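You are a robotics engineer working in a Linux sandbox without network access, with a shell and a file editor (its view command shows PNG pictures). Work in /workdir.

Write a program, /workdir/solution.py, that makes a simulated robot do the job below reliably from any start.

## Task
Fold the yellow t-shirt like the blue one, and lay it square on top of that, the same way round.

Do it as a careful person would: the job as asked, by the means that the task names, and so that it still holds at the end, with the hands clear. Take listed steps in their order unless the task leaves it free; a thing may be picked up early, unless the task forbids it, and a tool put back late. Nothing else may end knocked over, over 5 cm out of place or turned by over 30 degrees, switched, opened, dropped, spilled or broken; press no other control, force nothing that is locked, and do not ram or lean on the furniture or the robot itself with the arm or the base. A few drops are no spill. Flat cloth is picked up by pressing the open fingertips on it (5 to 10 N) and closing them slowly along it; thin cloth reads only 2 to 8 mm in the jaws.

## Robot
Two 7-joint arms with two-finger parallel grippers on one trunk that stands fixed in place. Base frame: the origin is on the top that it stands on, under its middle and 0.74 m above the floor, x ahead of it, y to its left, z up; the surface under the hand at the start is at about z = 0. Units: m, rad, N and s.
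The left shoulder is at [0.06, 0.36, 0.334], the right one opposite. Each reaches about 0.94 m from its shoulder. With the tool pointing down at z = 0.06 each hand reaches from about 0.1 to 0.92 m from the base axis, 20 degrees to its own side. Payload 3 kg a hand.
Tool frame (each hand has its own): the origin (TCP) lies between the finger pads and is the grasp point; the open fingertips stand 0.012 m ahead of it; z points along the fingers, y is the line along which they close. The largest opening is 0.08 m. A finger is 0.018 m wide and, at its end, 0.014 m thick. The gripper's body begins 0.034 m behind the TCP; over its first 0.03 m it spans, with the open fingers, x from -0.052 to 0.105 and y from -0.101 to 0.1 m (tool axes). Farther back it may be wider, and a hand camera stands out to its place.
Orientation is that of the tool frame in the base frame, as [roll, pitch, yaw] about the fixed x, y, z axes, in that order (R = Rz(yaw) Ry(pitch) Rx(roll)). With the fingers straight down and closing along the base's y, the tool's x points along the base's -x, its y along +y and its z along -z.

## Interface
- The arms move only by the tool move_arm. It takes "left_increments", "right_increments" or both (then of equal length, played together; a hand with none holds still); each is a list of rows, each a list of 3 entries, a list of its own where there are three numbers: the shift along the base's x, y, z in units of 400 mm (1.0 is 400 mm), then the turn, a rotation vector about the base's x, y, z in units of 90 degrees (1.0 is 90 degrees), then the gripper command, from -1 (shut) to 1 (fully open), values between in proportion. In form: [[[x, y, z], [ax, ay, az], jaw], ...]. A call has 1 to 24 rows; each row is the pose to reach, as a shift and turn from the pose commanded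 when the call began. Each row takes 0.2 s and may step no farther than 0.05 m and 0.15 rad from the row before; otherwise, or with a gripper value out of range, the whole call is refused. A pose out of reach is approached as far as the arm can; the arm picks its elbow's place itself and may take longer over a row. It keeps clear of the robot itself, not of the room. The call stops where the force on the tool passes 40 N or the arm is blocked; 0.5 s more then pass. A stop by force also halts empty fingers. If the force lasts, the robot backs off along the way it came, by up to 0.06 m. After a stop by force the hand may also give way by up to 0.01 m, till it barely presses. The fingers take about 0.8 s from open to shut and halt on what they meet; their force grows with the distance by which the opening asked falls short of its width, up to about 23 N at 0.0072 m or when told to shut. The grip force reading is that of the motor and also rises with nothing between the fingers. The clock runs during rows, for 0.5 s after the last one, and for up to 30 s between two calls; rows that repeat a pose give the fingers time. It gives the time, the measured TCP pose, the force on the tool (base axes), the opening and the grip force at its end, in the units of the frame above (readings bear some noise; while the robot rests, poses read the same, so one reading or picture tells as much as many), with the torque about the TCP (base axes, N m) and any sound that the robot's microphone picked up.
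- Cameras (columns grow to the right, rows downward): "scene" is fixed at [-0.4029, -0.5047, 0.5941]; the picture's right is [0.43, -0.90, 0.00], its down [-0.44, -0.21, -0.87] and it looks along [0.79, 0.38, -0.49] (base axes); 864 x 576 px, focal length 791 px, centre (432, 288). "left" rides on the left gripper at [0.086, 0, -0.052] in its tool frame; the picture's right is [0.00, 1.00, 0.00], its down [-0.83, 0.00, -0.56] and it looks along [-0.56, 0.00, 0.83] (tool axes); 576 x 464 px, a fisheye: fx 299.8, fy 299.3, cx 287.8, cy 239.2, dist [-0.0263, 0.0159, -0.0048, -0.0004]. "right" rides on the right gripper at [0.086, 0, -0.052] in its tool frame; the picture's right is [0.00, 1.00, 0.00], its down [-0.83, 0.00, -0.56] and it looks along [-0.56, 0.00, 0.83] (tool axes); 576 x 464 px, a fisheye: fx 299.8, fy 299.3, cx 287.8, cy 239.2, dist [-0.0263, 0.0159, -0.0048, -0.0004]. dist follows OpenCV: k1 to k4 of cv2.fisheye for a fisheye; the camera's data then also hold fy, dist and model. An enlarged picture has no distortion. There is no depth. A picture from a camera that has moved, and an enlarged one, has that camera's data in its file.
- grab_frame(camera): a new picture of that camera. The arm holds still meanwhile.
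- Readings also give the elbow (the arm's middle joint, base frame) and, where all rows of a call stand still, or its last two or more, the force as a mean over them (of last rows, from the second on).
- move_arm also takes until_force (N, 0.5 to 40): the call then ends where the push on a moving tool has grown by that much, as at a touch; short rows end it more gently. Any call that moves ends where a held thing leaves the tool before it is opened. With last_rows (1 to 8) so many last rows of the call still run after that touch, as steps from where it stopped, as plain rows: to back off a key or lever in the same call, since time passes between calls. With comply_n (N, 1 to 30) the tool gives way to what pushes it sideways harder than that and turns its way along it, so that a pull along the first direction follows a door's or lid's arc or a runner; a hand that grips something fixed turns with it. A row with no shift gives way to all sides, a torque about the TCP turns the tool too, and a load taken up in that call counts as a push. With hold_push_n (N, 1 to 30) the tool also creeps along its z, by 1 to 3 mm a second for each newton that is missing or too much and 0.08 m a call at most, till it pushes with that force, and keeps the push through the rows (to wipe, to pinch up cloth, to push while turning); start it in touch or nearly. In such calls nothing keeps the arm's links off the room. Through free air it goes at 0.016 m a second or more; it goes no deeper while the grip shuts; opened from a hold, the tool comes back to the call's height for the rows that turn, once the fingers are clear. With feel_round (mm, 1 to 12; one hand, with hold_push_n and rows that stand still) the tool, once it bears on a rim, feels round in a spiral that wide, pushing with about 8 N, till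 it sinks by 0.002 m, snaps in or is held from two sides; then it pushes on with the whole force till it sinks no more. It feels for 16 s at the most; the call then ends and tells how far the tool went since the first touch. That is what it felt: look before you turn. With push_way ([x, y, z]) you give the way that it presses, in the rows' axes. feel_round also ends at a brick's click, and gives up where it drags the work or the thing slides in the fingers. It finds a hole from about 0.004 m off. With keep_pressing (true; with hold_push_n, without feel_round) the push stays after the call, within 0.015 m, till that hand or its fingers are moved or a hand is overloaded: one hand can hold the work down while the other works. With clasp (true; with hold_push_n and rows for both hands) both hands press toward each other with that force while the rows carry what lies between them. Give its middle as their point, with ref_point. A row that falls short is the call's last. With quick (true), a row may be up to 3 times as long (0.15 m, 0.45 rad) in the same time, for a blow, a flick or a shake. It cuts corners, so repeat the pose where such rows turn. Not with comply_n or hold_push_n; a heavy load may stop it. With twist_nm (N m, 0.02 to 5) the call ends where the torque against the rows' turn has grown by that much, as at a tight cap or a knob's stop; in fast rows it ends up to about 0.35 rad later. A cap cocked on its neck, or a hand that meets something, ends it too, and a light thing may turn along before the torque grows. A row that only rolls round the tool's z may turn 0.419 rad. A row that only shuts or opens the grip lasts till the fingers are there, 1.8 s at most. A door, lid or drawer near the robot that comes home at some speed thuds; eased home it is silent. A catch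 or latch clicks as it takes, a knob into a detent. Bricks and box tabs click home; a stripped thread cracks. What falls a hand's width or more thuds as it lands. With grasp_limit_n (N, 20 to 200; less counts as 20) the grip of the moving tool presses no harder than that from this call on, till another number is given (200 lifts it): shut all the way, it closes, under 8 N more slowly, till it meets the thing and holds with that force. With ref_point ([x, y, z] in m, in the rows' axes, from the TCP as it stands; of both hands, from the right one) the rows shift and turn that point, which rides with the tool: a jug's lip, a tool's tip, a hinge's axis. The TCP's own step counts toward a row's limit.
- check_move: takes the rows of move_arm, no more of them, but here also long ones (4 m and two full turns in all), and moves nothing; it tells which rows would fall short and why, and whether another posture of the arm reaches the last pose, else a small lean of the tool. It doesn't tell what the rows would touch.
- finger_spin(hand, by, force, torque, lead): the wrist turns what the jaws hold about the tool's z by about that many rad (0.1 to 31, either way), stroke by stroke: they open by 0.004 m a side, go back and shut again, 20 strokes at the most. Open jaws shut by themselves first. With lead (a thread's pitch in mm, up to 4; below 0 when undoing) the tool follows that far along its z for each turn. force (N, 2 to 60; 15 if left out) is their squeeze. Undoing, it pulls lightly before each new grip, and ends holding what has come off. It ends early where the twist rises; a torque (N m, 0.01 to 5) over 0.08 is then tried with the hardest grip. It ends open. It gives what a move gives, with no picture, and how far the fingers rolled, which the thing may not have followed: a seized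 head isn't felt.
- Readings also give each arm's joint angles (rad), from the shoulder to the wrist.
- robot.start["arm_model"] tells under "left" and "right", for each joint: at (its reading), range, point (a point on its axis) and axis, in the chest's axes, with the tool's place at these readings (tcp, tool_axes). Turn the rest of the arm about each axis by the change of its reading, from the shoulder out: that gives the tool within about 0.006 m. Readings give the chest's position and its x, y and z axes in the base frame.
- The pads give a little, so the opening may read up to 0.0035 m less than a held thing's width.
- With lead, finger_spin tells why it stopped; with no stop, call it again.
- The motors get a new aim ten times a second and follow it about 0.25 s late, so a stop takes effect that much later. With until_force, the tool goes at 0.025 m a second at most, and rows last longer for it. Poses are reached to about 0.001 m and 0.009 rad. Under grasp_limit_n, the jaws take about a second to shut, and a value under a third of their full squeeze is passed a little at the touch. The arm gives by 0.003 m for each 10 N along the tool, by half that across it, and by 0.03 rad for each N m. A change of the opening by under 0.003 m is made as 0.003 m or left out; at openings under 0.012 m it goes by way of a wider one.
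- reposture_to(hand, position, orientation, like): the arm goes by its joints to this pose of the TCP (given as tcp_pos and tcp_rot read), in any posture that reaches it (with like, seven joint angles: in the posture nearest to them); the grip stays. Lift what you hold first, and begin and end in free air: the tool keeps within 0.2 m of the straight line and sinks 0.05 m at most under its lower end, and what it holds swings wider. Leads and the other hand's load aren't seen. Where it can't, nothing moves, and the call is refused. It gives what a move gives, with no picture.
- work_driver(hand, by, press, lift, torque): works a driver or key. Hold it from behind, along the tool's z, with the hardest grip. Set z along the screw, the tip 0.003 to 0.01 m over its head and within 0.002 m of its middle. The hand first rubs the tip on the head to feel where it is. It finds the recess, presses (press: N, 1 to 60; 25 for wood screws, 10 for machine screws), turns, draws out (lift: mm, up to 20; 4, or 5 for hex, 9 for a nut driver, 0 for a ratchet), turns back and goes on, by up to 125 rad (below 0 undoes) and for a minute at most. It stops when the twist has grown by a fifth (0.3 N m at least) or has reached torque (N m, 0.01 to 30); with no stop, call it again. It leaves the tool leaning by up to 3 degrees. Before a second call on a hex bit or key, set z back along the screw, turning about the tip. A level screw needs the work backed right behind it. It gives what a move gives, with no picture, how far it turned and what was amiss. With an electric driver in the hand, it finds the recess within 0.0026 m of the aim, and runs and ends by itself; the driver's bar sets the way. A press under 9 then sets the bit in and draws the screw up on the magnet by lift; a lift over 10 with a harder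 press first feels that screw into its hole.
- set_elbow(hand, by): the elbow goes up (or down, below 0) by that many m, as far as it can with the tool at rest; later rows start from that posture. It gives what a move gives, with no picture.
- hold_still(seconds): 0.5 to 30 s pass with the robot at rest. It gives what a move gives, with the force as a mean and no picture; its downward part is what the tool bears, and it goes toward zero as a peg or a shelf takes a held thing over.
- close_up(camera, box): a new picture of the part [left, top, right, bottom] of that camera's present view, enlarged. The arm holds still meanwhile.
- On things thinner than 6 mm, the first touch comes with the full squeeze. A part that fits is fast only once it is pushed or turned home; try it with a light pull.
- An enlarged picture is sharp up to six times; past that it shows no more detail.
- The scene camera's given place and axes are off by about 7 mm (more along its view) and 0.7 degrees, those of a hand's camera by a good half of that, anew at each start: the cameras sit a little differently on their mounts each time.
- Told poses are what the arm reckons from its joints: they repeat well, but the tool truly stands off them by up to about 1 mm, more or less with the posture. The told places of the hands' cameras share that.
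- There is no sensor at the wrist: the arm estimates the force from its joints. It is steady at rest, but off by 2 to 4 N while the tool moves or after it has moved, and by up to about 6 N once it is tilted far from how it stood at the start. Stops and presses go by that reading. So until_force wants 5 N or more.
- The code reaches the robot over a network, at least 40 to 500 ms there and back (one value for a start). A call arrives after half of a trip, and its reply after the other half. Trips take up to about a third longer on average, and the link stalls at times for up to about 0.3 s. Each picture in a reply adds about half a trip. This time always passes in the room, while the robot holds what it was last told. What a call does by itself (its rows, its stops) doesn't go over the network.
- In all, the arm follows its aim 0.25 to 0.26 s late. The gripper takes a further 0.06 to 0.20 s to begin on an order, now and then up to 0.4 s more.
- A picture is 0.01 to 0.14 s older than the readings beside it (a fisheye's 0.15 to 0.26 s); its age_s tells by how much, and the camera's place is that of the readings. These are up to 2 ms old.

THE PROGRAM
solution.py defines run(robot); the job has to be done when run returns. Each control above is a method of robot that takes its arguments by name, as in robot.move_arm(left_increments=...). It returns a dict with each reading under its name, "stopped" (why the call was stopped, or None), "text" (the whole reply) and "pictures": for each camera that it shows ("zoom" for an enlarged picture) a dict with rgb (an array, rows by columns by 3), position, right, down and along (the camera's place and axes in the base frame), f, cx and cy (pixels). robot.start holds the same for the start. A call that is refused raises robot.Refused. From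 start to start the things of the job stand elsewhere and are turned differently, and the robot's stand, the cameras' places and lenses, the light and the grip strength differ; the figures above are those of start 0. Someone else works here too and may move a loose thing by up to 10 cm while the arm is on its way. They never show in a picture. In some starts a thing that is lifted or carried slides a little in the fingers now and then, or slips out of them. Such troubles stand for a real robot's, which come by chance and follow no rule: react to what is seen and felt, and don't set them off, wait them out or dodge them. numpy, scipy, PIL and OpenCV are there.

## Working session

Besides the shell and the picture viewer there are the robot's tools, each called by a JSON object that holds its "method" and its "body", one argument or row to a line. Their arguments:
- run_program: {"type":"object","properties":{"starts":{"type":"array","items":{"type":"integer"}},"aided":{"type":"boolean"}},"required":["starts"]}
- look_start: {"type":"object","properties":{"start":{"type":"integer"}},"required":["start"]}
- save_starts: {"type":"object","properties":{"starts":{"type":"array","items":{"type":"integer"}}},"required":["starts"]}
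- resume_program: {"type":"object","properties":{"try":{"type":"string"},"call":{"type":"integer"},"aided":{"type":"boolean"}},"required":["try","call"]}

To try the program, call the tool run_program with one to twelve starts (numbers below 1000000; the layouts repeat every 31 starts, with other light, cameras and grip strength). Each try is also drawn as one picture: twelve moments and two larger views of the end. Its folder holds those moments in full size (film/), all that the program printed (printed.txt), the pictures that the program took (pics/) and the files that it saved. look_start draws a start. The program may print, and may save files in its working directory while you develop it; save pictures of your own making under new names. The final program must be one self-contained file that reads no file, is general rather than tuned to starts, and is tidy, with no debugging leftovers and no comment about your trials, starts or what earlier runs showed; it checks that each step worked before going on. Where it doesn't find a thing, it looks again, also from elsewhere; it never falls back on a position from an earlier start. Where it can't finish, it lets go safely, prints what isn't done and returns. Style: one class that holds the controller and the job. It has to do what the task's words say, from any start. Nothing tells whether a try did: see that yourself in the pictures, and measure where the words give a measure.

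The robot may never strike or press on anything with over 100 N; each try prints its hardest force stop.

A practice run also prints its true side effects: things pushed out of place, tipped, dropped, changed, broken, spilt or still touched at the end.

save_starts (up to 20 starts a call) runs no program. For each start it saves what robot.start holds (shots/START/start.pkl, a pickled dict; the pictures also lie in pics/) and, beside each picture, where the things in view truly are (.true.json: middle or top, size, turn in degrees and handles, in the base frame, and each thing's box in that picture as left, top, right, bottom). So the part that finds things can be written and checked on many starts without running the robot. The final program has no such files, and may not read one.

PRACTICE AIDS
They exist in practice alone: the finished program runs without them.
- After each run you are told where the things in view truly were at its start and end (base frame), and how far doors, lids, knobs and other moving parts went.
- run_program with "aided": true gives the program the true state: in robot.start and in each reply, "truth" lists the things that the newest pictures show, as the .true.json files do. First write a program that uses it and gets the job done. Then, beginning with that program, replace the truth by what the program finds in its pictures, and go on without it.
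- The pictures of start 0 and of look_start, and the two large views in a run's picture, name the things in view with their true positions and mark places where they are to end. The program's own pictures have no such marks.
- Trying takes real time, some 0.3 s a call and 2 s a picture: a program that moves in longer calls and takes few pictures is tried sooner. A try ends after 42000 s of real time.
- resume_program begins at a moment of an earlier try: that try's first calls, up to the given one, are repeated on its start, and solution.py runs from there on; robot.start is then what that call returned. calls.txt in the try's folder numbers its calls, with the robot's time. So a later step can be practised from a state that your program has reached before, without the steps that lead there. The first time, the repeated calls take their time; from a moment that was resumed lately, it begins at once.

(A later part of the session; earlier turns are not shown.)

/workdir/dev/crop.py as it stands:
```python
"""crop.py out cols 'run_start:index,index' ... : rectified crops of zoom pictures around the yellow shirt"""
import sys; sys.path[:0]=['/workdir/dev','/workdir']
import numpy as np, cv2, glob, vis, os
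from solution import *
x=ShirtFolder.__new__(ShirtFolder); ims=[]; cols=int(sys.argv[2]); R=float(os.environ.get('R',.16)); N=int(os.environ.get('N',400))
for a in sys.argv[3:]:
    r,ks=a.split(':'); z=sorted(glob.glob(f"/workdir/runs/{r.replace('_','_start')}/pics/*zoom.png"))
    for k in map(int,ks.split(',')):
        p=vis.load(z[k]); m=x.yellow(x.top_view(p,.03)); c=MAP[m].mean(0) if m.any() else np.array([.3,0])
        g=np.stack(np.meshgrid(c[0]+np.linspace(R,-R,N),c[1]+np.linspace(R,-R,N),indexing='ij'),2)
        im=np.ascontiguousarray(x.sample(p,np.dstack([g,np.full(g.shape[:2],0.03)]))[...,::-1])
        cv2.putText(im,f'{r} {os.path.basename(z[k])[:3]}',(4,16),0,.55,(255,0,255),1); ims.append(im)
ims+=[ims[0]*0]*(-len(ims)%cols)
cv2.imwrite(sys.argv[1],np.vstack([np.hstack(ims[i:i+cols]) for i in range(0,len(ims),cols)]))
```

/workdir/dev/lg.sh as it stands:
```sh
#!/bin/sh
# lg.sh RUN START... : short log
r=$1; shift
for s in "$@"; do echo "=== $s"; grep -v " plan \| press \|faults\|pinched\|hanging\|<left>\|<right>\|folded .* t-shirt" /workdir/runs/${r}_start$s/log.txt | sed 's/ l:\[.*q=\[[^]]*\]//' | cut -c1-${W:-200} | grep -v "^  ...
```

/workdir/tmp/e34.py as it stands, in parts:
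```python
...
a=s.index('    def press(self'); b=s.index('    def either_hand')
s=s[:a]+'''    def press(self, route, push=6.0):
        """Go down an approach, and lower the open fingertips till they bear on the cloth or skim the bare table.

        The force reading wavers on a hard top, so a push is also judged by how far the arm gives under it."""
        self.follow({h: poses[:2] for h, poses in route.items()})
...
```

```bash
cd /workdir; W=190 dev/lg.sh 034 73 90 37 44 86 91 | grep -v "STOP stopped in row . (.* hand): the force on the tool changed\|past past\| hem shift" | sed 's/survey table.*pile/survey pile/'
```

```text
=== 73
   3.4     4 survey pile=[ 0.309 -0.465 -0.542  0.215  0.176] shirt=[ 0.151 -0.136]
  27.8   150 state length=0.27
  52.4   386 state length=0.5
  76.8   550 state span=0.525
  88.8   677 survey pile=[ 0.308 -0.464 -0.544  0.215  0.177] shirt=[0.455 0.069]
  92.1   681 slanting shape=[ 0.414  0.156  0.093 -0.236  0.106  1.061  0.012  0.28 ] error=0.009 neck=-1 wanted=-1
 129.8   918 state span=0.393
 143.2   994 lie shape=[0.088 0.169 0.143 0.103 0.402 0.427 0.085 0.83 ] error=0.004 front=0.484
 165.3  1074 state span=0.393
 177.5  1151 lie shape=[0.092 0.083 0.16  0.168 0.423 0.438 0.039 0.878] error=0.002 front=0.476
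 203.3  1301 state span=0.39
 215.9  1395 lie shape=[0.087 0.119 0.149 0.128 0.419 0.436 0.022 0.85 ] error=0.003 front=0.354
 241.1  1548 strip box=[ 0.377 -0.069 -1.581  0.416  0.169] over=0.008
 241.1  1548 half landing=[ 0.372 -0.267] radius=0.192
 281.4  1781 survey pile=[ 0.309 -0.465 -0.541  0.215  0.177] shirt=[ 0.371 -0.089]
 288.7  1788 packet box=[ 0.374 -0.087 -1.594  0.205  0.176] over=0.007 fill=1.015
 288.7  1788 carry hang=0.182 gaps=[0.036 0.037] options=[([0.07, -0.03, 0.36, 0.03, 0.28], 'right'), ([0.1, -0.03, 0.46, 0.06, 0.29], 'right'), ([-0.01, -0.1, 0.45, 0.0, 0.31], 'left')]
 315.7  1927 state TROUBLE stack a pinch caught too little
 323.9  1957 survey pile=[ 0.309 -0.465 -0.544  0.215  0.177] shirt=[ 0.37  -0.087]
 330.4  1963 packet box=[ 0.373 -0.085 -1.567  0.206  0.175] over=0.004 fill=1.016
 330.4  1963 carry hang=0.182 gaps=[0.037 0.036] options=[([0.07, -0.03, 0.36, 0.0, 0.29], 'right'), ([0.09, -0.01, 0.21, 0.0, 0.3], 'right'), ([-0.01, -0.1, 0.45, 0.0, 0.32], 'left')]
 359.8  2087 folding lead=right drawn=[-0.089  0.041] pile=[ 0.311 -0.465 -0.545  0.216  0.178] end=[-1.803 -0.128  0.334  1.4   -0.323 -0.268]
 367.5  2191 <scene> cross 0.005 [[0.525, -0.478, 0.039], [0.514, -0.555, 0.044], [0.543, -0.478, 0.083], [0.55, -0.524, 0.104]] neck [0.582, -0.504, 0.041] open 0.1 top 0.251 rect [[0.473, 
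 367.5  2191 state film
 376.3  2311 <scene> cross 0.002 [[0.486, -0.463, 0.003], [0.442, -0.556, 0.003], [0.443, -0.468, 0.024], [0.431, -0.515, 0.039]] neck [0.488, -0.505, 0.002] open 0.24 top 0.087 rect [[0.306
 376.3  2311 state film
 386.6  2396 square miss=0.017 shift=[-0.009 -0.   ] turn=0.079
 386.6  2398 packet box=[ 0.323 -0.462 -0.62   0.211  0.186] over=0.017 fill=0.995
 386.6  2398 state TROUBLE check the shirt is not folded neatly
 389.2  2401 survey pile=[ 0.311 -0.465 -0.545  0.216  0.178] shirt=[ 0.326 -0.474]
 422.6  2797 state length=0.294
 442.2  3033 enough
=== 90
   2.8     3 survey pile=[ 0.288 -0.539 -0.232  0.214  0.174] shirt=[ 0.194 -0.142]
  35.2   157 state length=0.386
  60.7   365 state length=0.5
  87.1   559 state span=0.528
 100.1   693 survey pile=[ 0.289 -0.539 -0.23   0.213  0.175] shirt=[ 0.44  -0.087]
 104.4   698 slanting shape=[ 0.447  0.143  0.083 -0.212 -0.239  1.221 -0.047  0.279] error=0.01 neck=-1 wanted=-1
 134.2   868 state span=0.394
 146.2   930 lie shape=[0.063 0.18  0.148 0.113 0.407 0.444 0.014 0.971] error=0.004 front=0.554
 171.6  1030 state span=0.395
 184.1  1102 lie shape=[ 0.088  0.07   0.158  0.187  0.432  0.435 -0.038  0.899] error=0.003 front=0.418
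 209.1  1211 state span=0.394
 221.2  1295 lie shape=[ 0.077  0.11   0.149  0.126  0.435  0.436 -0.148  0.988] error=0.003 front=0.295
 247.4  1453 state span=0.395
 259.9  1561 lie shape=[ 0.086  0.07   0.161  0.177  0.429  0.428 -0.155  0.829] error=0.003 front=0.461
 281.5  1694 state span=0.393
 293.3  1793 lie shape=[ 0.08   0.117  0.143  0.129  0.429  0.441 -0.202  1.056] error=0.003 front=0.322
 319.4  1898 strip box=[ 0.36  -0.072 -1.564  0.425  0.175] over=0.008
 319.4  1898 half landing=[ 0.354 -0.263] radius=0.188
 361.2  2107 survey pile=[ 0.289 -0.539 -0.231  0.214  0.175] shirt=[ 0.343 -0.084]
 367.7  2114 packet box=[ 0.342 -0.083 -1.597  0.204  0.189] over=0.011 fill=1.016
 367.7  2114 carry hang=0.177 gaps=[0.036 0.046] options=[([0.16, 0.05, 0.62, 0.06, 0.19], 'right'), ([0.17, 0.09, 0.35, 0.06, 0.21], 'right'), ([0.0, 0.0, 0.0, 0.0, 0.3], 'left')]
 385.4  2206 folding lead=right drawn=[-0.209 -0.061] pile=[ 0.289 -0.54  -0.232  0.215  0.177] end=[-1.141 -0.433  0.361 -1.123  0.182  0.374]
 392.2  2292 <scene> cross 0.006 [[0.533, -0.344, 0.052], [0.598, -0.461, 0.044], [0.57, -0.37, 0.113], [0.618, -0.405, 0.114]] neck [0.604, -0.381, 0.027] open 0.1 top 0.248 rect [[0.506, -
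 392.2  2292 state film
 401.5  2417 state film
 416.6  2561 square miss=0.025 shift=[-0.022 -0.009] turn=0.007
 416.6  2561 pull
 435.9  2712 square miss=0.017 shift=[-0.005 -0.003] turn=0.009
 435.9  2714 packet box=[ 0.292 -0.54  -0.239  0.225  0.194] over=0.01 fill=1.01
 435.9  2714 state TROUBLE check the shirt is not folded neatly
 439.1  2717 survey pile=[ 0.289 -0.54  -0.232  0.215  0.177] shirt=[ 0.291 -0.556]
 457.5  2861 state TROUBLE shake_out the shirt does not hang from the hand
 466.5  2968 enough
=== 37
   4.1     5 survey pile=[ 0.207 -0.14   0.603  0.214  0.183] shirt=[0.173 0.099]
  29.9   125 state length=0.386
  50.6   321 state length=0.436
  69.3   466 state span=0.433
  74.0   499 state length=0.49
  97.6   742 state span=0.467
 101.0   776 state length=0.5
 123.4   934 state span=0.529
 147.6  1028 survey pile=[ 0.208 -0.141  0.604  0.214  0.181] shirt=[0.411 0.272]
 149.6  1031 slanting shape=[ 0.435  0.149  0.084 -0.22  -0.117  1.156 -0.069  0.283] error=0.008 neck=-1 wanted=1
 165.7  1095 state TROUBLE open_out a pinch caught too little
 169.2  1099 survey pile=[ 0.207 -0.14   0.605  0.214  0.181] shirt=[0.41  0.273]
 171.1  1103 slanting shape=[ 0.427  0.153  0.088 -0.229 -0.026  1.088  0.     0.28 ] error=0.008 neck=-1 wanted=1
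 195.4  1197 state length=0.476
 221.4  1385 state span=0.484
 233.3  1481 survey pile=[ 0.207 -0.141  0.602  0.214  0.181] shirt=[0.376 0.317]
 235.4  1485 slanting shape=[ 0.391  0.168  0.066 -0.213  0.06   1.042 -0.095  0.276] error=0.005 neck=1 wanted=1
 267.2  1746 state span=0.37
 279.2  1840 lie shape=[0.077 0.155 0.15  0.106 0.374 0.435 0.02  1.044] error=0.005 front=0.268
 301.8  1938 state span=0.391
 313.7  2025 lie shape=[0.088 0.075 0.158 0.158 0.425 0.434 0.053 0.941] error=0.003 front=0.792
 340.3  2174 state span=0.394
 352.0  2233 lie shape=[ 0.091  0.077  0.162  0.154  0.423  0.428 -0.082  0.784] error=0.003 front=0.279
 376.4  2358 strip box=[0.357 0.342 1.553 0.414 0.163] over=0.005
 376.4  2358 half landing=[0.361 0.54 ] radius=0.188
 406.6  2519 survey pile=[ 0.208 -0.141  0.602  0.214  0.181] shirt=[0.353 0.126]
 412.2  2526 packet box=[0.355 0.13  1.581 0.21  0.166] over=0.005 fill=1.004
 412.2  2526 carry hang=0.184 gaps=[0.037 0.036] options=[([0.14, -0.01, 0.11, 0.0, 0.04], 'left'), ([0.18, 0.01, -0.27, 0.0, 0.05], 'left'), ([0.04, 0.13, 0.0, 0.0, 0.1], 'right')]
 458.7  2699 folding lead=left drawn=[-0.139  0.017] pile=[ 0.207 -0.136  0.61   0.216  0.179] end=[-1.01  -0.254  0.371  2.266 -0.368 -0.035]
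 465.8  2784 <scene> cross 0.001 [[0.418, -0.025, 0.028], [0.458, -0.09, 0.052], [0.43, -0.012, 0.096], [0.475, -0.09, 0.166]] neck [0.446, -0.036, 0.037] open 0.09 top 0.246 rect [[0.388, -
 465.8  2784 state film
 474.4  2901 state film
 485.1  2966 square miss=0.019 shift=[-0.006  0.019] turn=0.068
 485.1  2966 pull
 506.8  3082 square miss=0.019 shift=[-0.006  0.009] turn=0.027
 506.8  3082 pull
 541.2  3221 packet box=[ 0.208 -0.139  0.557  0.204  0.198] over=0.013 fill=1.0
 541.2  3221 state TROUBLE check the shirt is not folded neatly
 543.7  3224 survey pile=[ 0.207 -0.136  0.61   0.216  0.179] shirt=[ 0.206 -0.128]
 567.5  3392 state length=0.38
 580.9  3471 enough
=== 44
   2.4     3 survey pile=[ 0.296 -0.219 -0.139  0.217  0.18 ] shirt=[0.214 0.058]
  19.8    98 STOP stopped in row 5 (right hand): the held thing left the tool; the commanded pose is now the measured one
  19.8    98 state TROUBLE shake_out a hand met the table too hard
  25.6   133 survey pile=[ 0.296 -0.219 -0.134  0.217  0.181] shirt=[0.217 0.058]
  46.6   277 state length=0.342
  67.6   528 state length=0.5
  90.4   781 state span=0.516
 107.2   903 survey pile=[ 0.296 -0.219 -0.139  0.217  0.181] shirt=[0.366 0.256]
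 111.7   908 slanting shape=[ 0.441  0.141 -0.002 -0.148  0.11   1.134  0.214  0.294] error=0.008 neck=-1 wanted=1
 134.3  1007 state length=0.474
 158.9  1180 state span=0.487
 158.9  1180 state TROUBLE open_out the shirt slipped from the fingers
 169.0  1218 survey pile=[ 0.297 -0.219 -0.137  0.217  0.181] shirt=[0.388 0.086]
 189.5  1362 state length=0.448
 211.6  1631 state length=0.464
 237.6  1962 state span=0.458
 241.7  1998 state length=0.5
 262.9  2181 state span=0.502
 281.2  2273 survey pile=[ 0.297 -0.218 -0.14   0.216  0.181] shirt=[0.361 0.285]
 283.4  2278 slanting shape=[ 0.352  0.19   0.057 -0.229  0.114  1.084 -0.019  0.278] error=0.005 neck=1 wanted=1
 315.5  2512 state span=0.333
 327.9  2625 lie shape=[-0.002  0.044  0.109  0.27   0.37   0.403  0.199 -0.534] error=0.029 front=0.412
 327.9  2625 state TROUBLE fold_side the shirt does not come to lie flat
 327.9  2625 enough
=== 86
   2.9     3 survey pile=[ 0.299  0.182 -2.583  0.213  0.178] shirt=[ 0.218 -0.1  ]
  24.7    98 state length=0.404
  47.5   343 state length=0.5
  76.5   681 state span=0.496
  89.3   802 survey pile=[ 0.299  0.18  -2.591  0.214  0.178] shirt=[ 0.355 -0.326]
  89.3   805 slanting shape=[ 0.406  0.134  0.093 -0.27  -0.327  1.106 -0.082  0.306] error=0.011 neck=1 wanted=-1
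 110.4   917 state length=0.5
 129.4  1120 state span=0.43
 133.1  1158 state length=0.484
 157.9  1473 state span=0.471
 169.6  1587 survey pile=[ 0.299  0.181 -2.586  0.213  0.178] shirt=[ 0.363 -0.325]
 169.6  1590 slanting shape=[ 0.403  0.141  0.096 -0.204 -0.236  1.048 -0.285  0.293] error=0.009 neck=-1 wanted=-1
 202.0  1805 state span=0.387
 216.4  1883 lie shape=[0.097 0.146 0.157 0.101 0.381 0.43  0.106 0.526] error=0.006 front=0.271
 247.7  2053 state TROUBLE fold_side a pinch caught too little
 253.3  2063 lie shape=[0.099 0.149 0.153 0.103 0.39  0.429 0.145 0.438] error=0.005 front=0.342
 281.0  2215 state TROUBLE fold_side a pinch caught too little
 285.7  2221 lie shape=[0.097 0.158 0.147 0.099 0.397 0.429 0.105 0.373] error=0.004 front=0.294
 313.4  2398 state span=0.395
 325.9  2459 lie shape=[ 0.099  0.071  0.147  0.206  0.439  0.378 -0.049  0.897] error=0.006 front=0.627
 354.3  2637 state span=0.357
 366.5  2723 lie shape=[0.101 0.064 0.122 0.122 0.416 0.402 0.09  1.21 ] error=0.007 front=0.27
 394.0  2856 state span=0.394
 407.7  2935 lie shape=[ 0.084  0.01   0.131  0.21   0.439  0.358 -0.065  1.26 ] error=0.009 front=0.444
 436.0  3075 state span=0.393
 448.5  3126 lie shape=[ 0.089  0.052  0.132  0.176  0.428  0.367 -0.09   1.247] error=0.006 front=0.383
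 448.5  3126 state TROUBLE fold_side the shirt does not come to lie flat
 448.5  3126 enough
=== 91
   3.0     4 survey pile=[0.231 0.072 2.592 0.213 0.181] shirt=[ 0.227 -0.145]
  31.4   218 state length=0.43
  55.9   427 state length=0.5
  83.4   732 state span=0.501
 100.3   857 survey pile=[0.231 0.073 2.589 0.213 0.181] shirt=[ 0.314 -0.341]
 100.3   860 slanting shape=[ 0.457  0.177  0.024 -0.086 -0.255  1.092  0.008  0.304] error=0.014 neck=-1 wanted=-1
 123.4   949 state length=0.466
 149.3  1140 state span=0.449
 154.9  1179 state length=0.496
 177.3  1391 state span=0.477
 190.9  1528 survey pile=[0.231 0.072 2.588 0.213 0.181] shirt=[ 0.313 -0.343]
 190.9  1531 slanting shape=[ 0.384  0.212  0.048 -0.111 -0.151  1.064 -0.209  0.249] error=0.012 neck=-1 wanted=-1
 213.7  1639 state length=0.476
 237.6  1867 state span=0.472
 252.2  1951 survey pile=[0.231 0.073 2.59  0.213 0.181] shirt=[ 0.322 -0.341]
 252.2  1955 slanting shape=[ 0.422  0.161  0.035 -0.119  0.176  1.004 -0.034  0.287] error=0.005 neck=-1 wanted=-1
 285.3  2159 state span=0.389
 299.3  2230 lie shape=[0.091 0.136 0.152 0.128 0.405 0.421 0.046 0.788] error=0.005 front=0.928
 328.1  2407 state span=0.395
 341.0  2482 lie shape=[0.085 0.079 0.152 0.154 0.43  0.429 0.022 0.844] error=0.003 front=0.319
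 370.8  2685 strip box=[ 0.3   -0.373 -1.679  0.419  0.159] over=0.006
 370.8  2685 half landing=[ 0.272 -0.574] radius=0.193
 411.5  2829 survey pile=[0.231 0.072 2.589 0.213 0.181] shirt=[ 0.324 -0.192]
 419.2  2837 packet box=[ 0.324 -0.197 -1.728  0.207  0.162] over=0.006 fill=1.012
 419.2  2837 carry hang=0.18 gaps=[0.037 0.036] options=[([0.0, 0.0, 0.0, 0.0, 0.0], 'left'), ([0.0, 0.0, 0.0, 0.0, 0.0], 'right'), ([0.0, 0.0, 0.0, -0.03, 0.02], 'left')]
 474.9  3055 folding lead=left drawn=[0. 0.] pile=[0.231 0.071 2.603 0.214 0.177] end=[-2.058 -0.206 -0.317  0.897 -0.092  0.077]
 481.9  3130 <scene> cross 0.005 [[0.111, 0.1, 0.086], [0.165, 0.194, 0.076], [0.145, 0.182, 0.143], [0.127, 0.21, 0.157]] neck [0.105, 0.173, 0.079] open 0.09 top 0.292 rect [[0.19, 0.198],
 481.9  3130 state film
 491.6  3275 state film
 501.2  3320 square miss=0.014 shift=[0.001 0.005] turn=-0.014
 501.2  3322 packet box=[0.238 0.072 2.617 0.213 0.18 ] over=0.011 fill=1.009
 501.2  3327 check front=0.749 offset=[-0.003  0.003] bare=0.0 rough=0.08399999886751175 miss=0.014 turn=0.014 size=[0.226 0.196]
```

```bash
cd /workdir && for s in 73 90 37 91; do ls runs/034_start$s/pics/*zoom.png | tail -7 | xargs -n1 basename | tr '\n' ' '; echo; done; N=330 R=0.16 python dev/crop.py tmp/a.png 4 034_73:-5,-3 034_91:-3,-2 034_90:-5,-4,-3 034_37:-5,-4,-3,-2
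```

```text
136_zoom.png 139_zoom.png 156_zoom.png 159_zoom.png 185_zoom.png 187_zoom.png 193_zoom.png 
142_zoom.png 163_zoom.png 166_zoom.png 189_zoom.png 199_zoom.png 201_zoom.png 207_zoom.png 
187_zoom.png 207_zoom.png 210_zoom.png 236_zoom.png 247_zoom.png 259_zoom.png 265_zoom.png 
147_zoom.png 162_zoom.png 174_zoom.png 195_zoom.png 198_zoom.png 229_zoom.png 231_zoom.png 
```

View /workdir/tmp/a.png

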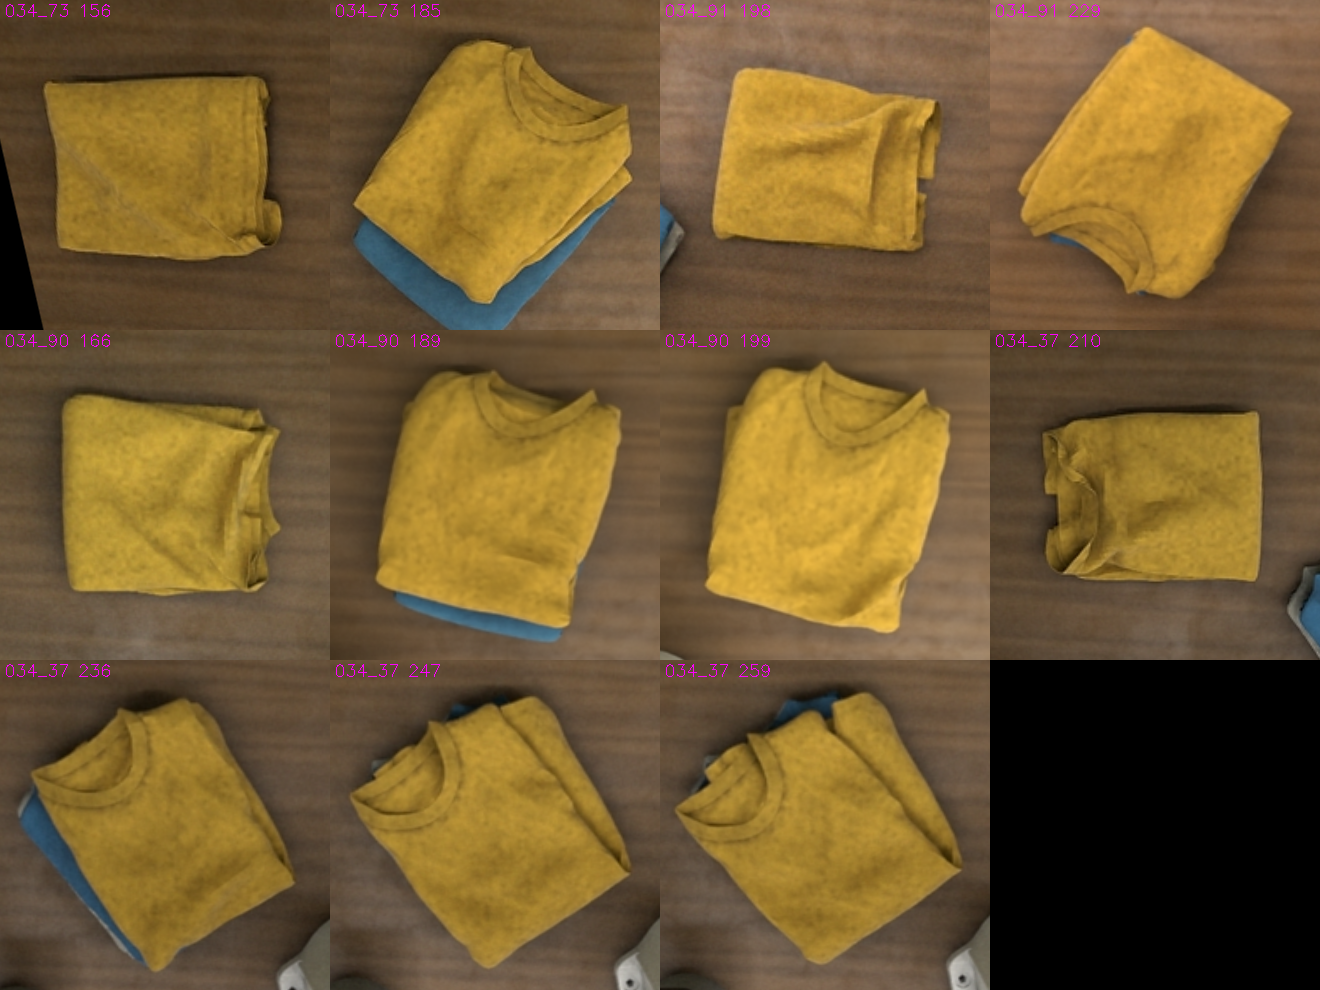

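```bash
cd /workdir && for s in 73 90 37 91; do echo == $s; grep "folded .* t-shirt" runs/034_start$s/log.txt | awk '{k=$4 $6 $7 $8 $9 $10 $11; if(k!=p[$4])print; p[$4]=k}' | cut -c1-150; done; for s in 86 44 37 73; do echo == $s; grep -h " press \|pinched\|TROUBLE\|span=" runs/034_start$s/log.txt | sed 's/ q=\[[^]]*\]//g' | cut -c1-200 | grep -B4 "TROUBLE\|span=0.33"; done
```

```text
== 73
 367.5  2186     folded blue t-shirt [0.305, -0.464, 0.031] {'yaw': -122.0}
 367.5  2186     folded white t-shirt [0.313, -0.461, 0.01] {'yaw': -124.0}
 422.6  2797     folded blue t-shirt [0.275, -0.453, 0.031] {'yaw': -130.0}
 422.6  2797     folded white t-shirt [0.312, -0.461, 0.01] {'yaw': -125.0}
== 90
 392.2  2284     folded blue t-shirt [0.287, -0.544, 0.031] {'yaw': -105.0}
 392.2  2284     folded white t-shirt [0.296, -0.544, 0.01] {'yaw': -107.0}
== 37
 465.8  2781     folded blue t-shirt [0.212, -0.133, 0.031] {'yaw': -52.0}
 465.8  2781     folded white t-shirt [0.215, -0.128, 0.01] {'yaw': -55.0}
== 91
 481.9  3123     folded blue t-shirt [0.226, 0.076, 0.031] {'yaw': 59.0}
 481.9  3123     folded white t-shirt [0.218, 0.072, 0.01] {'yaw': 56.0}
== 86
 229.8  1907 press z=[14.1 14.7] push=[3.6 5. ] gave=[0.3   0.895]
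 230.7  1912 press z=[14.2 14.7] push=[3.1 5. ] gave=[0.999 0.895]
 231.7  1918 press z=[13.9 14.8] push=[5.5 4.9] gave=[1.399 0.995]
 240.0  1991 pinched l:[ 0.403 -0.207  0.014 -1.586 -0.009  0.008] F[0.8, 0.8, 4.3] w=0.0022 r:[ 0.409 -0.568  0.014  1.37   0.002 -0.001] F[2.2, 0.4, 3.8] w=0.0042
 247.7  2053 state TROUBLE fold_side a pinch caught too little l:[ 0.432 -0.207  0.043 -1.585 -0.004  0.002] F[0.2, 0.9, 0.1] w=0.0253 r:[ 0.438 -0.574  0.044  1.369  0.002 -0.001] F[1.6, 1.2, -0.3] w
--
 267.8  2110 press z=[13.9 14.6] push=[3.5 3.1] gave=[1.598 1.821]
 268.7  2117 press z=[14.  14.6] push=[3.9 3.1] gave=[2.098 1.821]
 269.7  2124 press z=[14.  14.6] push=[4.1 3.1] gave=[2.597 1.821]
 273.1  2152 pinched l:[ 0.409 -0.206  0.014 -1.575 -0.002  0.002] F[1.4, 0.1, 4.1] w=0.0022 r:[ 0.423 -0.568  0.015  1.416 -0.002  0.002] F[1.7, 0.8, 3.7] w=0.0035
 281.0  2215 state TROUBLE fold_side a pinch caught too little l:[ 0.439 -0.205  0.042 -1.575 -0.003  0.004] F[-0.7, 0.6, -1.0] w=0.0253 r:[ 0.452 -0.572  0.044  1.416 -0.002  0.004] F[1.9, 1.0, -0.4]
--
 420.2  2963 press z=[14.9 15.5] push=[2.9 3.2] gave=[1.1 1.7]
 421.1  2969 press z=[14.7 15.5] push=[4.4 3.2] gave=[2.299 1.7  ]
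 429.0  3029 pinched l:[ 0.404 -0.208  0.015 -1.775 -0.01   0.002] F[-0.3, 0.4, 5.4] w=0.0042 r:[ 0.406 -0.516  0.015  1.723  0.007 -0.006] F[2.2, 1.0, 3.1] w=0.0038
 436.0  3075 state l:[ 0.591 -0.138  0.408 -1.831 -0.114  0.154] F[0.2, -4.4, -0.2] w=0.0042 r:[ 0.572 -0.531  0.408  1.665 -0.003  0.002] F[1.0, 3.6, 0.7] w=0.0038 span=0.393
 448.5  3126 state TROUBLE fold_side the shirt does not come to lie flat l:[ 0.38   0.341  0.52  -0.002  0.351 -0.006] F[-0.4, 1.4, 0.8] w=0.0781 r:[ 0.38  -0.366  0.519 -0.002  0.353  0.   ] F[0.7, -
== 44
  14.9    35 press z=[19.8] push=[9.8] gave=[4.]
  15.9    45 press z=[20.2] push=[7.6] gave=[2.9]
  19.8    98 state TROUBLE shake_out a hand met the table too hard l:[ 0.36   0.059  0.52  -0.004  0.354  0.004] F[2.6, 2.1, 0.7] w=0.0799 r:[ 0.3    0.036  0.021 -0.313  0.003  0.011] F[1.3, -0.1, 3.
--
 129.5   983 pinched l:[ 0.494  0.231  0.015 -1.203 -0.005 -0.001] F[0.2, 2.5, 4.6] w=0.0031 r:[ 0.38  -0.339  0.52   0.002  0.347  0.004] F[0.9, 2.0, -1.2] w=0.0785
 143.9  1056 press z=[17.4] push=[8.3] gave=[3.6]
 151.6  1136 pinched l:[ 0.411  0.28   0.263 -1.201 -0.003 -0.004] F[-0.3, 2.0, 1.1] w=0.0031 r:[ 0.401  0.036  0.017  1.807 -0.007 -0.005] F[0.5, 1.9, 9.4] w=0.0051
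 158.9  1180 state l:[ 0.42   0.243  0.369 -1.202  0.004  0.001] F[-1.4, 0.5, 0.7] w=0.002 r:[ 0.418 -0.244  0.366  1.807  0.002 -0.002] F[-0.1, -0.6, 0.5] w=0.0 span=0.487
 158.9  1180 state TROUBLE open_out the shirt slipped from the fingers l:[ 0.42   0.243  0.369 -1.202  0.004  0.001] F[-1.4, 0.5, 0.7] w=0.002 r:[ 0.418 -0.244  0.366  1.807  0.002 -0.002] F[-0.1, -0.
--
 255.0  2114 pinched l:[ 0.41   0.28   0.29  -1.732 -0.002 -0.   ] F[-0.4, 2.4, 0.5] w=0.0054 r:[ 0.436  0.045  0.017  1.563 -0.007 -0.002] F[0.4, 0.8, 6.9] w=0.0054
 262.9  2181 state l:[ 0.42   0.242  0.37  -1.732  0.003 -0.002] F[0.3, -3.6, -0.4] w=0.0054 r:[ 0.419 -0.26   0.365  1.562  0.    -0.002] F[-1.4, 5.5, -0.1] w=0.0051 span=0.502
 295.9  2309 press z=[15.9 13.3] push=[ 7.1 -0.7] gave=[ 2.1 -0.5]
 309.7  2443 pinched l:[ 0.456  0.266  0.016  0.364  0.044 -0.   ] F[1.2, -2.0, 5.8] w=0.0041 r:[ 0.22   0.086  0.013  1.233 -0.002 -0.002] F[0.1, 1.1, 0.3] w=0.0048
 315.5  2512 state l:[ 0.582  0.349  0.408  1.018 -0.148 -0.251] F[-2.6, -2.2, 1.8] w=0.0041 r:[ 0.561  0.017  0.41   1.966  0.045 -0.128] F[0.7, 2.7, 0.6] w=0.0044 span=0.333
 327.9  2625 state TROUBLE fold_side the shirt does not come to lie flat l:[ 0.397  0.244  0.518 -0.001  0.344  0.008] F[0.8, 1.0, -0.3] w=0.0789 r:[ 0.38  -0.34   0.52   0.004  0.347 -0.001] F[1.4, 1
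== 37
 114.4   879 pinched l:[ 0.41   0.34   0.29  -2.    -0.009 -0.002] F[-1.0, 1.9, 2.6] w=0.004 r:[0.325 0.065 0.015 1.163 0.    0.004] F[1.1, 0.0, 4.2] w=0.0033
 123.4   934 state l:[ 0.42   0.336  0.37  -2.001  0.003  0.001] F[-1.4, -1.9, 0.4] w=0.004 r:[ 0.419 -0.193  0.367  1.165  0.     0.002] F[0.9, 2.8, -1.6] w=0.0033 span=0.529
 158.8  1045 press z=[16.] push=[2.8] gave=[2.004]
 162.4  1070 pinched l:[ 0.57   0.306  0.016 -0.809 -0.068  0.001] F[-2.2, -0.5, 6.2] w=0.0023 r:[ 0.379 -0.34   0.519  0.004  0.345  0.006] F[-0.4, 0.3, -0.3] w=0.0799
 165.7  1095 state TROUBLE open_out a pinch caught too little l:[ 0.589  0.324  0.04  -0.8   -0.066 -0.007] F[-11.5, 0.3, -5.9] w=0.0254 r:[ 0.379 -0.34   0.519  0.004  0.345  0.006] F[-0.3, 0.3, -0.3
--
 494.3  3001 press z=[59.3] push=[5.7] gave=[1.5]
 496.1  3028 pinched l:[ 0.184 -0.1    0.061 -2.22   0.007  0.168] F[-2.5, 4.7, 10.6] w=0.0046 r:[ 0.361 -0.136  0.52   0.007  0.353  0.004] F[-1.1, -0.8, -2.4] w=0.0799
 520.4  3102 press z=[59.4] push=[2.7] gave=[1.6]
 522.1  3121 pinched l:[ 0.149 -0.102  0.061 -4.964 -0.03  -0.166] F[-3.6, 3.8, 8.2] w=0.0036 r:[ 0.361 -0.136  0.52   0.007  0.352  0.004] F[-1.1, -1.5, -2.6] w=0.0799
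 541.2  3221 state TROUBLE check the shirt is not folded neatly l:[ 0.38   0.34   0.52   0.004  0.351 -0.002] F[-1.2, -0.3, -0.2] w=0.0795 r:[ 0.361 -0.136  0.52   0.008  0.352  0.004] F[-0.3, -1.2, -
== 73
 257.3  1582 pinched l:[ 0.304  0.119  0.019 -3.065  0.464  0.102] F[1.4, 1.8, 5.2] w=0.0034 r:[ 0.454  0.118  0.019  3.067 -0.386  0.11 ] F[1.5, 0.3, 0.3] w=0.0021
 308.7  1850 press z=[18.9 19.6] push=[2.8 1.9] gave=[1.18  0.329]
 309.6  1863 press z=[18.8 19. ] push=[3.3 1.6] gave=[1.963 0.478]
 311.4  1883 pinched l:[ 0.304 -0.009  0.019 -0.027 -0.051 -0.112] F[1.8, 2.7, 6.8] w=0.007 r:[ 0.448 -0.012  0.019  2.976 -0.385  0.109] F[-0.3, 1.7, 1.5] w=0.0029
 315.7  1927 state TROUBLE stack a pinch caught too little l:[ 0.305  0.021  0.047 -0.027 -0.052 -0.112] F[1.4, -1.8, 2.3] w=0.0249 r:[ 0.448  0.018  0.048  2.978 -0.384  0.109] F[0.0, -0.9, 0.6] w=0.
 355.5  2025 press z=[18.4 19.4] push=[ 1.9 -0.1] gave=[0.68  0.408]
 356.5  2040 press z=[18.3 18.5] push=[ 1.9 -0.1] gave=[1.193 0.435]
 357.5  2053 press z=[17.8 18.6] push=[ 3.1 -0.3] gave=[1.206 0.535]
 359.8  2087 pinched l:[ 0.303 -0.007  0.019 -0.093 -0.164 -0.112] F[1.0, 0.1, 7.2] w=0.007 r:[ 0.443 -0.007  0.019  3.123 -0.3    0.107] F[0.8, 0.1, -0.6] w=0.0038
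 386.6  2398 state TROUBLE check the shirt is not folded neatly l:[ 0.38   0.308  0.52   0.001  0.351 -0.006] F[-0.2, -1.7, 1.9] w=0.078 r:[ 0.36  -0.465  0.52  -0.001  0.353 -0.006] F[-1.4, -1.8, -1.
```

```bash
cd /workdir && for f in runs/032_start*/log.txt runs/034_start{73,90,37}/log.txt; do echo $f; grep -h " folding \| square \|state film\| carry \| packet " $f | sed 's/ q=\[[^]]*\]//g' | cut -c1-230; done
```

```text
runs/032_start31/log.txt
 280.3  1658 packet box=[0.351 0.155 1.525 0.206 0.176] over=0.006 fill=1.011
 280.3  1659 carry hang=0.18 gaps=[0.04  0.036] options=[([0.21, 0.18], np.float64(0.41), np.float64(0.065), 'right'), ([0.22, 0.17], np.float64(0.67), np.float64(0.088), 'right'), ([0.0, 0.0], np.float64(0.0), np.float64(0.402), 
 350.7  2357 packet box=[0.351 0.155 1.526 0.206 0.176] over=0.007 fill=1.01
 350.7  2357 carry hang=0.181 gaps=[0.038 0.036] options=[([0.21, 0.18], np.float64(0.41), np.float64(0.065), 'right'), ([0.2, 0.17], np.float64(0.24), np.float64(0.089), 'right'), ([0.0, 0.0], np.float64(0.0), np.float64(0.404), 
 398.3  2547 folding lead=right drawn=[-0.216 -0.178] pile=[ 0.227 -0.597  0.077  0.208  0.171] end=[-1.369 -0.297  0.208  1.769 -0.491 -0.253]
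 407.1  2635 state film l:[ 0.521 -0.293  0.236 -1.208 -0.368  0.086] F[-0.2, -0.6, -0.5] w=0.008 r:[ 0.566 -0.428  0.236  1.764 -0.217 -0.353] F[-1.6, 0.9, -2.4] w=0.0047
 417.2  2719 state film l:[ 0.315 -0.282  0.234 -1.25  -0.154  0.063] F[-0.1, -0.3, 0.1] w=0.0 r:[ 0.359 -0.497  0.074  1.78  -0.396 -0.231] F[-0.2, -0.2, -1.4] w=0.0047
 440.3  2782 square box=[ 0.207 -0.582  0.153  0.215  0.183] shift=[ 0.023 -0.016] turn=-0.076
 461.6  2879 square box=[ 0.22  -0.586  0.122  0.216  0.193] shift=[ 0.011 -0.011] turn=-0.045
 461.6  2880 packet box=[ 0.221 -0.586  0.124  0.214  0.192] over=0.012 fill=0.986
runs/032_start42/log.txt
 368.3  1997 packet box=[0.376 0.157 1.553 0.202 0.187] over=0.006 fill=1.016
 368.3  1997 carry hang=0.175 gaps=[0.043 0.036] options=[([0.15, -0.02], np.float64(0.93), np.float64(0.221), 'right'), ([0.16, 0.03], np.float64(0.84), np.float64(0.234), 'right'), ([-0.0, -0.12], np.float64(0.55), np.float64(0.
 391.6  2109 folding lead=right drawn=[-0.217  0.021] pile=[ 0.296 -0.456 -0.547  0.204  0.169] end=[-1.219 -0.17   0.345  1.993 -0.194 -0.367]
 399.9  2208 state film l:[ 0.539 -0.277  0.229 -1.177 -0.295  0.032] F[1.5, 0.2, 1.6] w=0.0066 r:[ 0.595 -0.417  0.229  1.968 -0.08  -0.555] F[0.5, -1.0, -1.6] w=0.0038
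 410.2  2295 state film l:[ 0.344 -0.274  0.235 -1.161 -0.072  0.077] F[-1.7, 1.3, -0.3] w=0.0 r:[ 0.401 -0.496  0.074  1.992 -0.169 -0.355] F[0.7, 0.2, -0.5] w=0.0038
 427.9  2374 square box=[ 0.277 -0.419 -0.421  0.207  0.191] shift=[ 0.04  -0.021] turn=-0.126
 453.1  2490 square box=[ 0.283 -0.44  -0.363  0.209  0.204] shift=[ 0.024 -0.007] turn=-0.184
 476.6  2567 square box=[ 0.284 -0.442 -0.429  0.211  0.2  ] shift=[ 0.022 -0.006] turn=-0.118
 498.6  2643 square box=[ 0.289 -0.445 -0.436  0.213  0.203] shift=[ 0.017 -0.006] turn=-0.111
 515.1  2717 state TROUBLE square_up the shirt does not lie square on the pile l:[ 0.38   0.34   0.52  -0.002  0.347  0.   ] F[1.2, 0.4, -0.8] w=0.0777 r:[ 0.392 -0.536  0.099 -2.564  0.031 -0.004] F[1.0, 0.3, -1.5] w=0.0248
runs/032_start43/log.txt
 288.6  1670 packet box=[0.371 0.148 1.516 0.204 0.187] over=0.01 fill=1.01
 288.6  1670 carry hang=0.181 gaps=[0.04  0.036] options=[([0.08, 0.26], np.float64(0.08), np.float64(0.058), 'right'), ([0.1, 0.33], np.float64(0.18), np.float64(0.067), 'right'), ([0.0, 0.0], np.float64(0.0), np.float64(0.203), 
 310.5  1729 folding lead=right drawn=[-0.088 -0.266] pile=[ 0.31  -0.506  0.554  0.204  0.169] end=[-0.955 -0.134  0.304  2.262 -0.35  -0.177]
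 317.1  1807 state film l:[ 0.445 -0.096  0.236 -0.945 -0.182 -0.067] F[-0.4, -0.3, 0.5] w=0.0059 r:[ 0.537 -0.221  0.238  2.184 -0.101 -0.011] F[-1.9, 1.4, 0.9] w=0.0059
 325.9  1896 state film l:[ 0.268 -0.146  0.234 -0.934 -0.016  0.026] F[0.3, -0.9, 1.0] w=0.0 r:[ 0.362 -0.351  0.074  2.269 -0.346 -0.15 ] F[-1.3, 1.7, 1.5] w=0.0059
 342.9  1963 square box=[ 0.29  -0.508  0.648  0.207  0.194] shift=[ 0.023 -0.009] turn=-0.094
 362.8  2082 square box=[ 0.307 -0.503  0.561  0.212  0.193] shift=[ 0.006 -0.004] turn=-0.008
 365.8  2085 packet box=[ 0.307 -0.503  0.555  0.21   0.192] over=0.008 fill=1.001
 375.2  2093 state TROUBLE check the shirt does not lie square on the pile l:[0.38  0.34  0.521 0.04  0.358 0.004] F[1.0, -0.3, 0.6] w=0.0799 r:[ 0.421 -0.769  0.3   -0.001  0.571 -0.002] F[-0.7, 1.7, -0.1] w=0.0799
runs/032_start45/log.txt
 339.2  1997 packet box=[0.367 0.14  1.589 0.204 0.193] over=0.009 fill=1.007
 339.2  1997 carry hang=0.173 gaps=[0.047 0.036] options=[([0.14, -0.1], np.float64(0.18), np.float64(0.068), 'left'), ([0.19, -0.14], np.float64(0.5), np.float64(0.082), 'left'), ([0.11, 0.14], np.float64(0.0), np.float64(0.14), 
 365.4  2134 folding lead=left drawn=[-0.123  0.102] pile=[ 0.276 -0.238  0.178  0.203  0.168] end=[-1.229 -0.165  0.368  1.959 -0.444 -0.239]
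 373.2  2214 state film l:[ 0.494 -0.202  0.227 -1.201 -0.211  0.029] F[0.8, 1.6, 1.6] w=0.0049 r:[ 0.551 -0.351  0.227  1.917 -0.302 -0.069] F[-2.8, 1.0, 1.0] w=0.0067
 383.8  2308 state film l:[ 0.301 -0.276  0.074 -1.233 -0.157  0.367] F[2.1, -0.9, 2.0] w=0.0046 r:[ 0.382 -0.519  0.234  1.943 -0.039  0.115] F[-0.5, 0.8, 0.9] w=0.0
 394.3  2360 square box=[ 0.275 -0.253  0.112  0.201  0.195] shift=[0.008 0.014] turn=0.066
 411.5  2449 square box=[ 0.279 -0.251  0.128  0.206  0.196] shift=[0.004 0.013] turn=0.05
 430.6  2528 square box=[ 0.28  -0.249  0.159  0.208  0.203] shift=[0.003 0.011] turn=0.019
 430.6  2529 packet box=[ 0.279 -0.249  0.156  0.206  0.202] over=0.011 fill=0.982
runs/032_start50/log.txt
 408.5  2479 packet box=[0.35  0.142 1.679 0.209 0.177] over=0.008 fill=1.017
 408.5  2479 carry hang=0.185 gaps=[0.039 0.036] options=[([0.2, -0.04], np.float64(0.07), np.float64(0.065), 'left'), ([0.2, -0.03], np.float64(-0.22), np.float64(0.081), 'left'), ([0.08, 0.16], np.float64(0.0), np.float64(0.155)
 469.8  2547 packet box=[0.35  0.143 1.677 0.209 0.176] over=0.008 fill=1.017
 469.8  2547 carry hang=0.185 gaps=[0.039 0.036] options=[([0.2, -0.04], np.float64(0.07), np.float64(0.065), 'left'), ([0.21, -0.06], np.float64(0.41), np.float64(0.072), 'left'), ([0.08, 0.16], np.float64(0.0), np.float64(0.155)
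 518.8  2675 folding lead=left drawn=[-0.195  0.043] pile=[ 0.2   -0.158  0.467  0.207  0.171] end=[-1.012 -0.282  0.289  2.177 -0.263  0.028]
 548.8  2808 packet box=[0.376 0.035 2.419 0.16  0.158] over=0.02 fill=0.974
runs/032_start59/log.txt
runs/034_start73/log.txt
 288.7  1788 packet box=[ 0.374 -0.087 -1.594  0.205  0.176] over=0.007 fill=1.015
 288.7  1788 carry hang=0.182 gaps=[0.036 0.037] options=[([0.07, -0.03, 0.36, 0.03, 0.28], 'right'), ([0.1, -0.03, 0.46, 0.06, 0.29], 'right'), ([-0.01, -0.1, 0.45, 0.0, 0.31], 'left')]
 330.4  1963 packet box=[ 0.373 -0.085 -1.567  0.206  0.175] over=0.004 fill=1.016
 330.4  1963 carry hang=0.182 gaps=[0.037 0.036] options=[([0.07, -0.03, 0.36, 0.0, 0.29], 'right'), ([0.09, -0.01, 0.21, 0.0, 0.3], 'right'), ([-0.01, -0.1, 0.45, 0.0, 0.32], 'left')]
 359.8  2087 folding lead=right drawn=[-0.089  0.041] pile=[ 0.311 -0.465 -0.545  0.216  0.178] end=[-1.803 -0.128  0.334  1.4   -0.323 -0.268]
 367.5  2191 state film l:[ 0.545 -0.429  0.237 -1.69  -0.681  0.383] F[2.6, 2.1, -0.9] w=0.0066 r:[ 0.521 -0.565  0.237  1.351 -0.232  0.002] F[0.9, -0.9, 1.0] w=0.0036
 376.3  2311 state film l:[ 0.332 -0.308  0.234 -1.72  -0.249 -0.034] F[-0.3, -1.9, 1.5] w=0.0 r:[ 0.306 -0.525  0.074  1.412 -0.374 -0.217] F[1.2, -1.6, 0.6] w=0.0036
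 386.6  2396 square miss=0.017 shift=[-0.009 -0.   ] turn=0.079
 386.6  2398 packet box=[ 0.323 -0.462 -0.62   0.211  0.186] over=0.017 fill=0.995
runs/034_start90/log.txt
 367.7  2114 packet box=[ 0.342 -0.083 -1.597  0.204  0.189] over=0.011 fill=1.016
 367.7  2114 carry hang=0.177 gaps=[0.036 0.046] options=[([0.16, 0.05, 0.62, 0.06, 0.19], 'right'), ([0.17, 0.09, 0.35, 0.06, 0.21], 'right'), ([0.0, 0.0, 0.0, 0.0, 0.3], 'left')]
 385.4  2206 folding lead=right drawn=[-0.209 -0.061] pile=[ 0.289 -0.54  -0.232  0.215  0.177] end=[-1.141 -0.433  0.361 -1.123  0.182  0.374]
 392.2  2292 state film l:[ 0.54  -0.306  0.232 -1.11  -0.495  0.063] F[-0.4, 0.5, 0.7] w=0.0063 r:[ 0.609 -0.452  0.23  -1.068  0.012  0.658] F[-0.7, 0.6, -0.5] w=0.0066
 401.5  2417 state film l:[ 0.349 -0.318  0.234 -1.137 -0.071 -0.007] F[-0.2, 0.0, 0.2] w=0.0 r:[ 0.418 -0.543  0.074 -1.123  0.173  0.372] F[-0.9, 0.2, -0.7] w=0.0066
 416.6  2561 square miss=0.025 shift=[-0.022 -0.009] turn=0.007
 435.9  2712 square miss=0.017 shift=[-0.005 -0.003] turn=0.009
 435.9  2714 packet box=[ 0.292 -0.54  -0.239  0.225  0.194] over=0.01 fill=1.01
runs/034_start37/log.txt
 412.2  2526 packet box=[0.355 0.13  1.581 0.21  0.166] over=0.005 fill=1.004
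 412.2  2526 carry hang=0.184 gaps=[0.037 0.036] options=[([0.14, -0.01, 0.11, 0.0, 0.04], 'left'), ([0.18, 0.01, -0.27, 0.0, 0.05], 'left'), ([0.04, 0.13, 0.0, 0.0, 0.1], 'right')]
 458.7  2699 folding lead=left drawn=[-0.139  0.017] pile=[ 0.207 -0.136  0.61   0.216  0.179] end=[-1.01  -0.254  0.371  2.266 -0.368 -0.035]
 465.8  2784 state film l:[ 0.417  0.004  0.24  -0.759 -0.071 -0.025] F[-0.3, 1.9, -0.2] w=0.0046 r:[ 0.507 -0.099  0.239  2.133 -0.375  0.192] F[-2.7, 1.3, -1.3] w=0.0063
 474.4  2901 state film l:[ 0.251 -0.141  0.073 -1.011 -0.227  0.356] F[-0.1, 2.0, -1.4] w=0.0046 r:[ 0.417 -0.315  0.234  2.336  0.058  0.102] F[0.8, 1.3, 0.0] w=0.0
 485.1  2966 square miss=0.019 shift=[-0.006  0.019] turn=0.068
 506.8  3082 square miss=0.019 shift=[-0.006  0.009] turn=0.027
 541.2  3221 packet box=[ 0.208 -0.139  0.557  0.204  0.198] over=0.013 fill=1.0
```

```bash
cd /workdir && python - <<'E'
import cv2,numpy as np,glob
rows=[]
for r in ('032_start45','034_start73','032_start42','034_start90'):
    sc=sorted(glob.glob(f'runs/{r}/pics/*scene.png'))[-1]; n=int(sc.split('/')[-1][:3])
    rows.append(np.hstack([cv2.resize(cv2.imread(f'runs/{r}/pics/{n-k:03d}_{c}.png'),(w,290)) for k,c,w in ((2,'left',360),(1,'right',360),(0,'scene',435))]))
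cv2.imwrite('tmp/a.png',np.vstack(rows))
E
```

```text
(no output)
```

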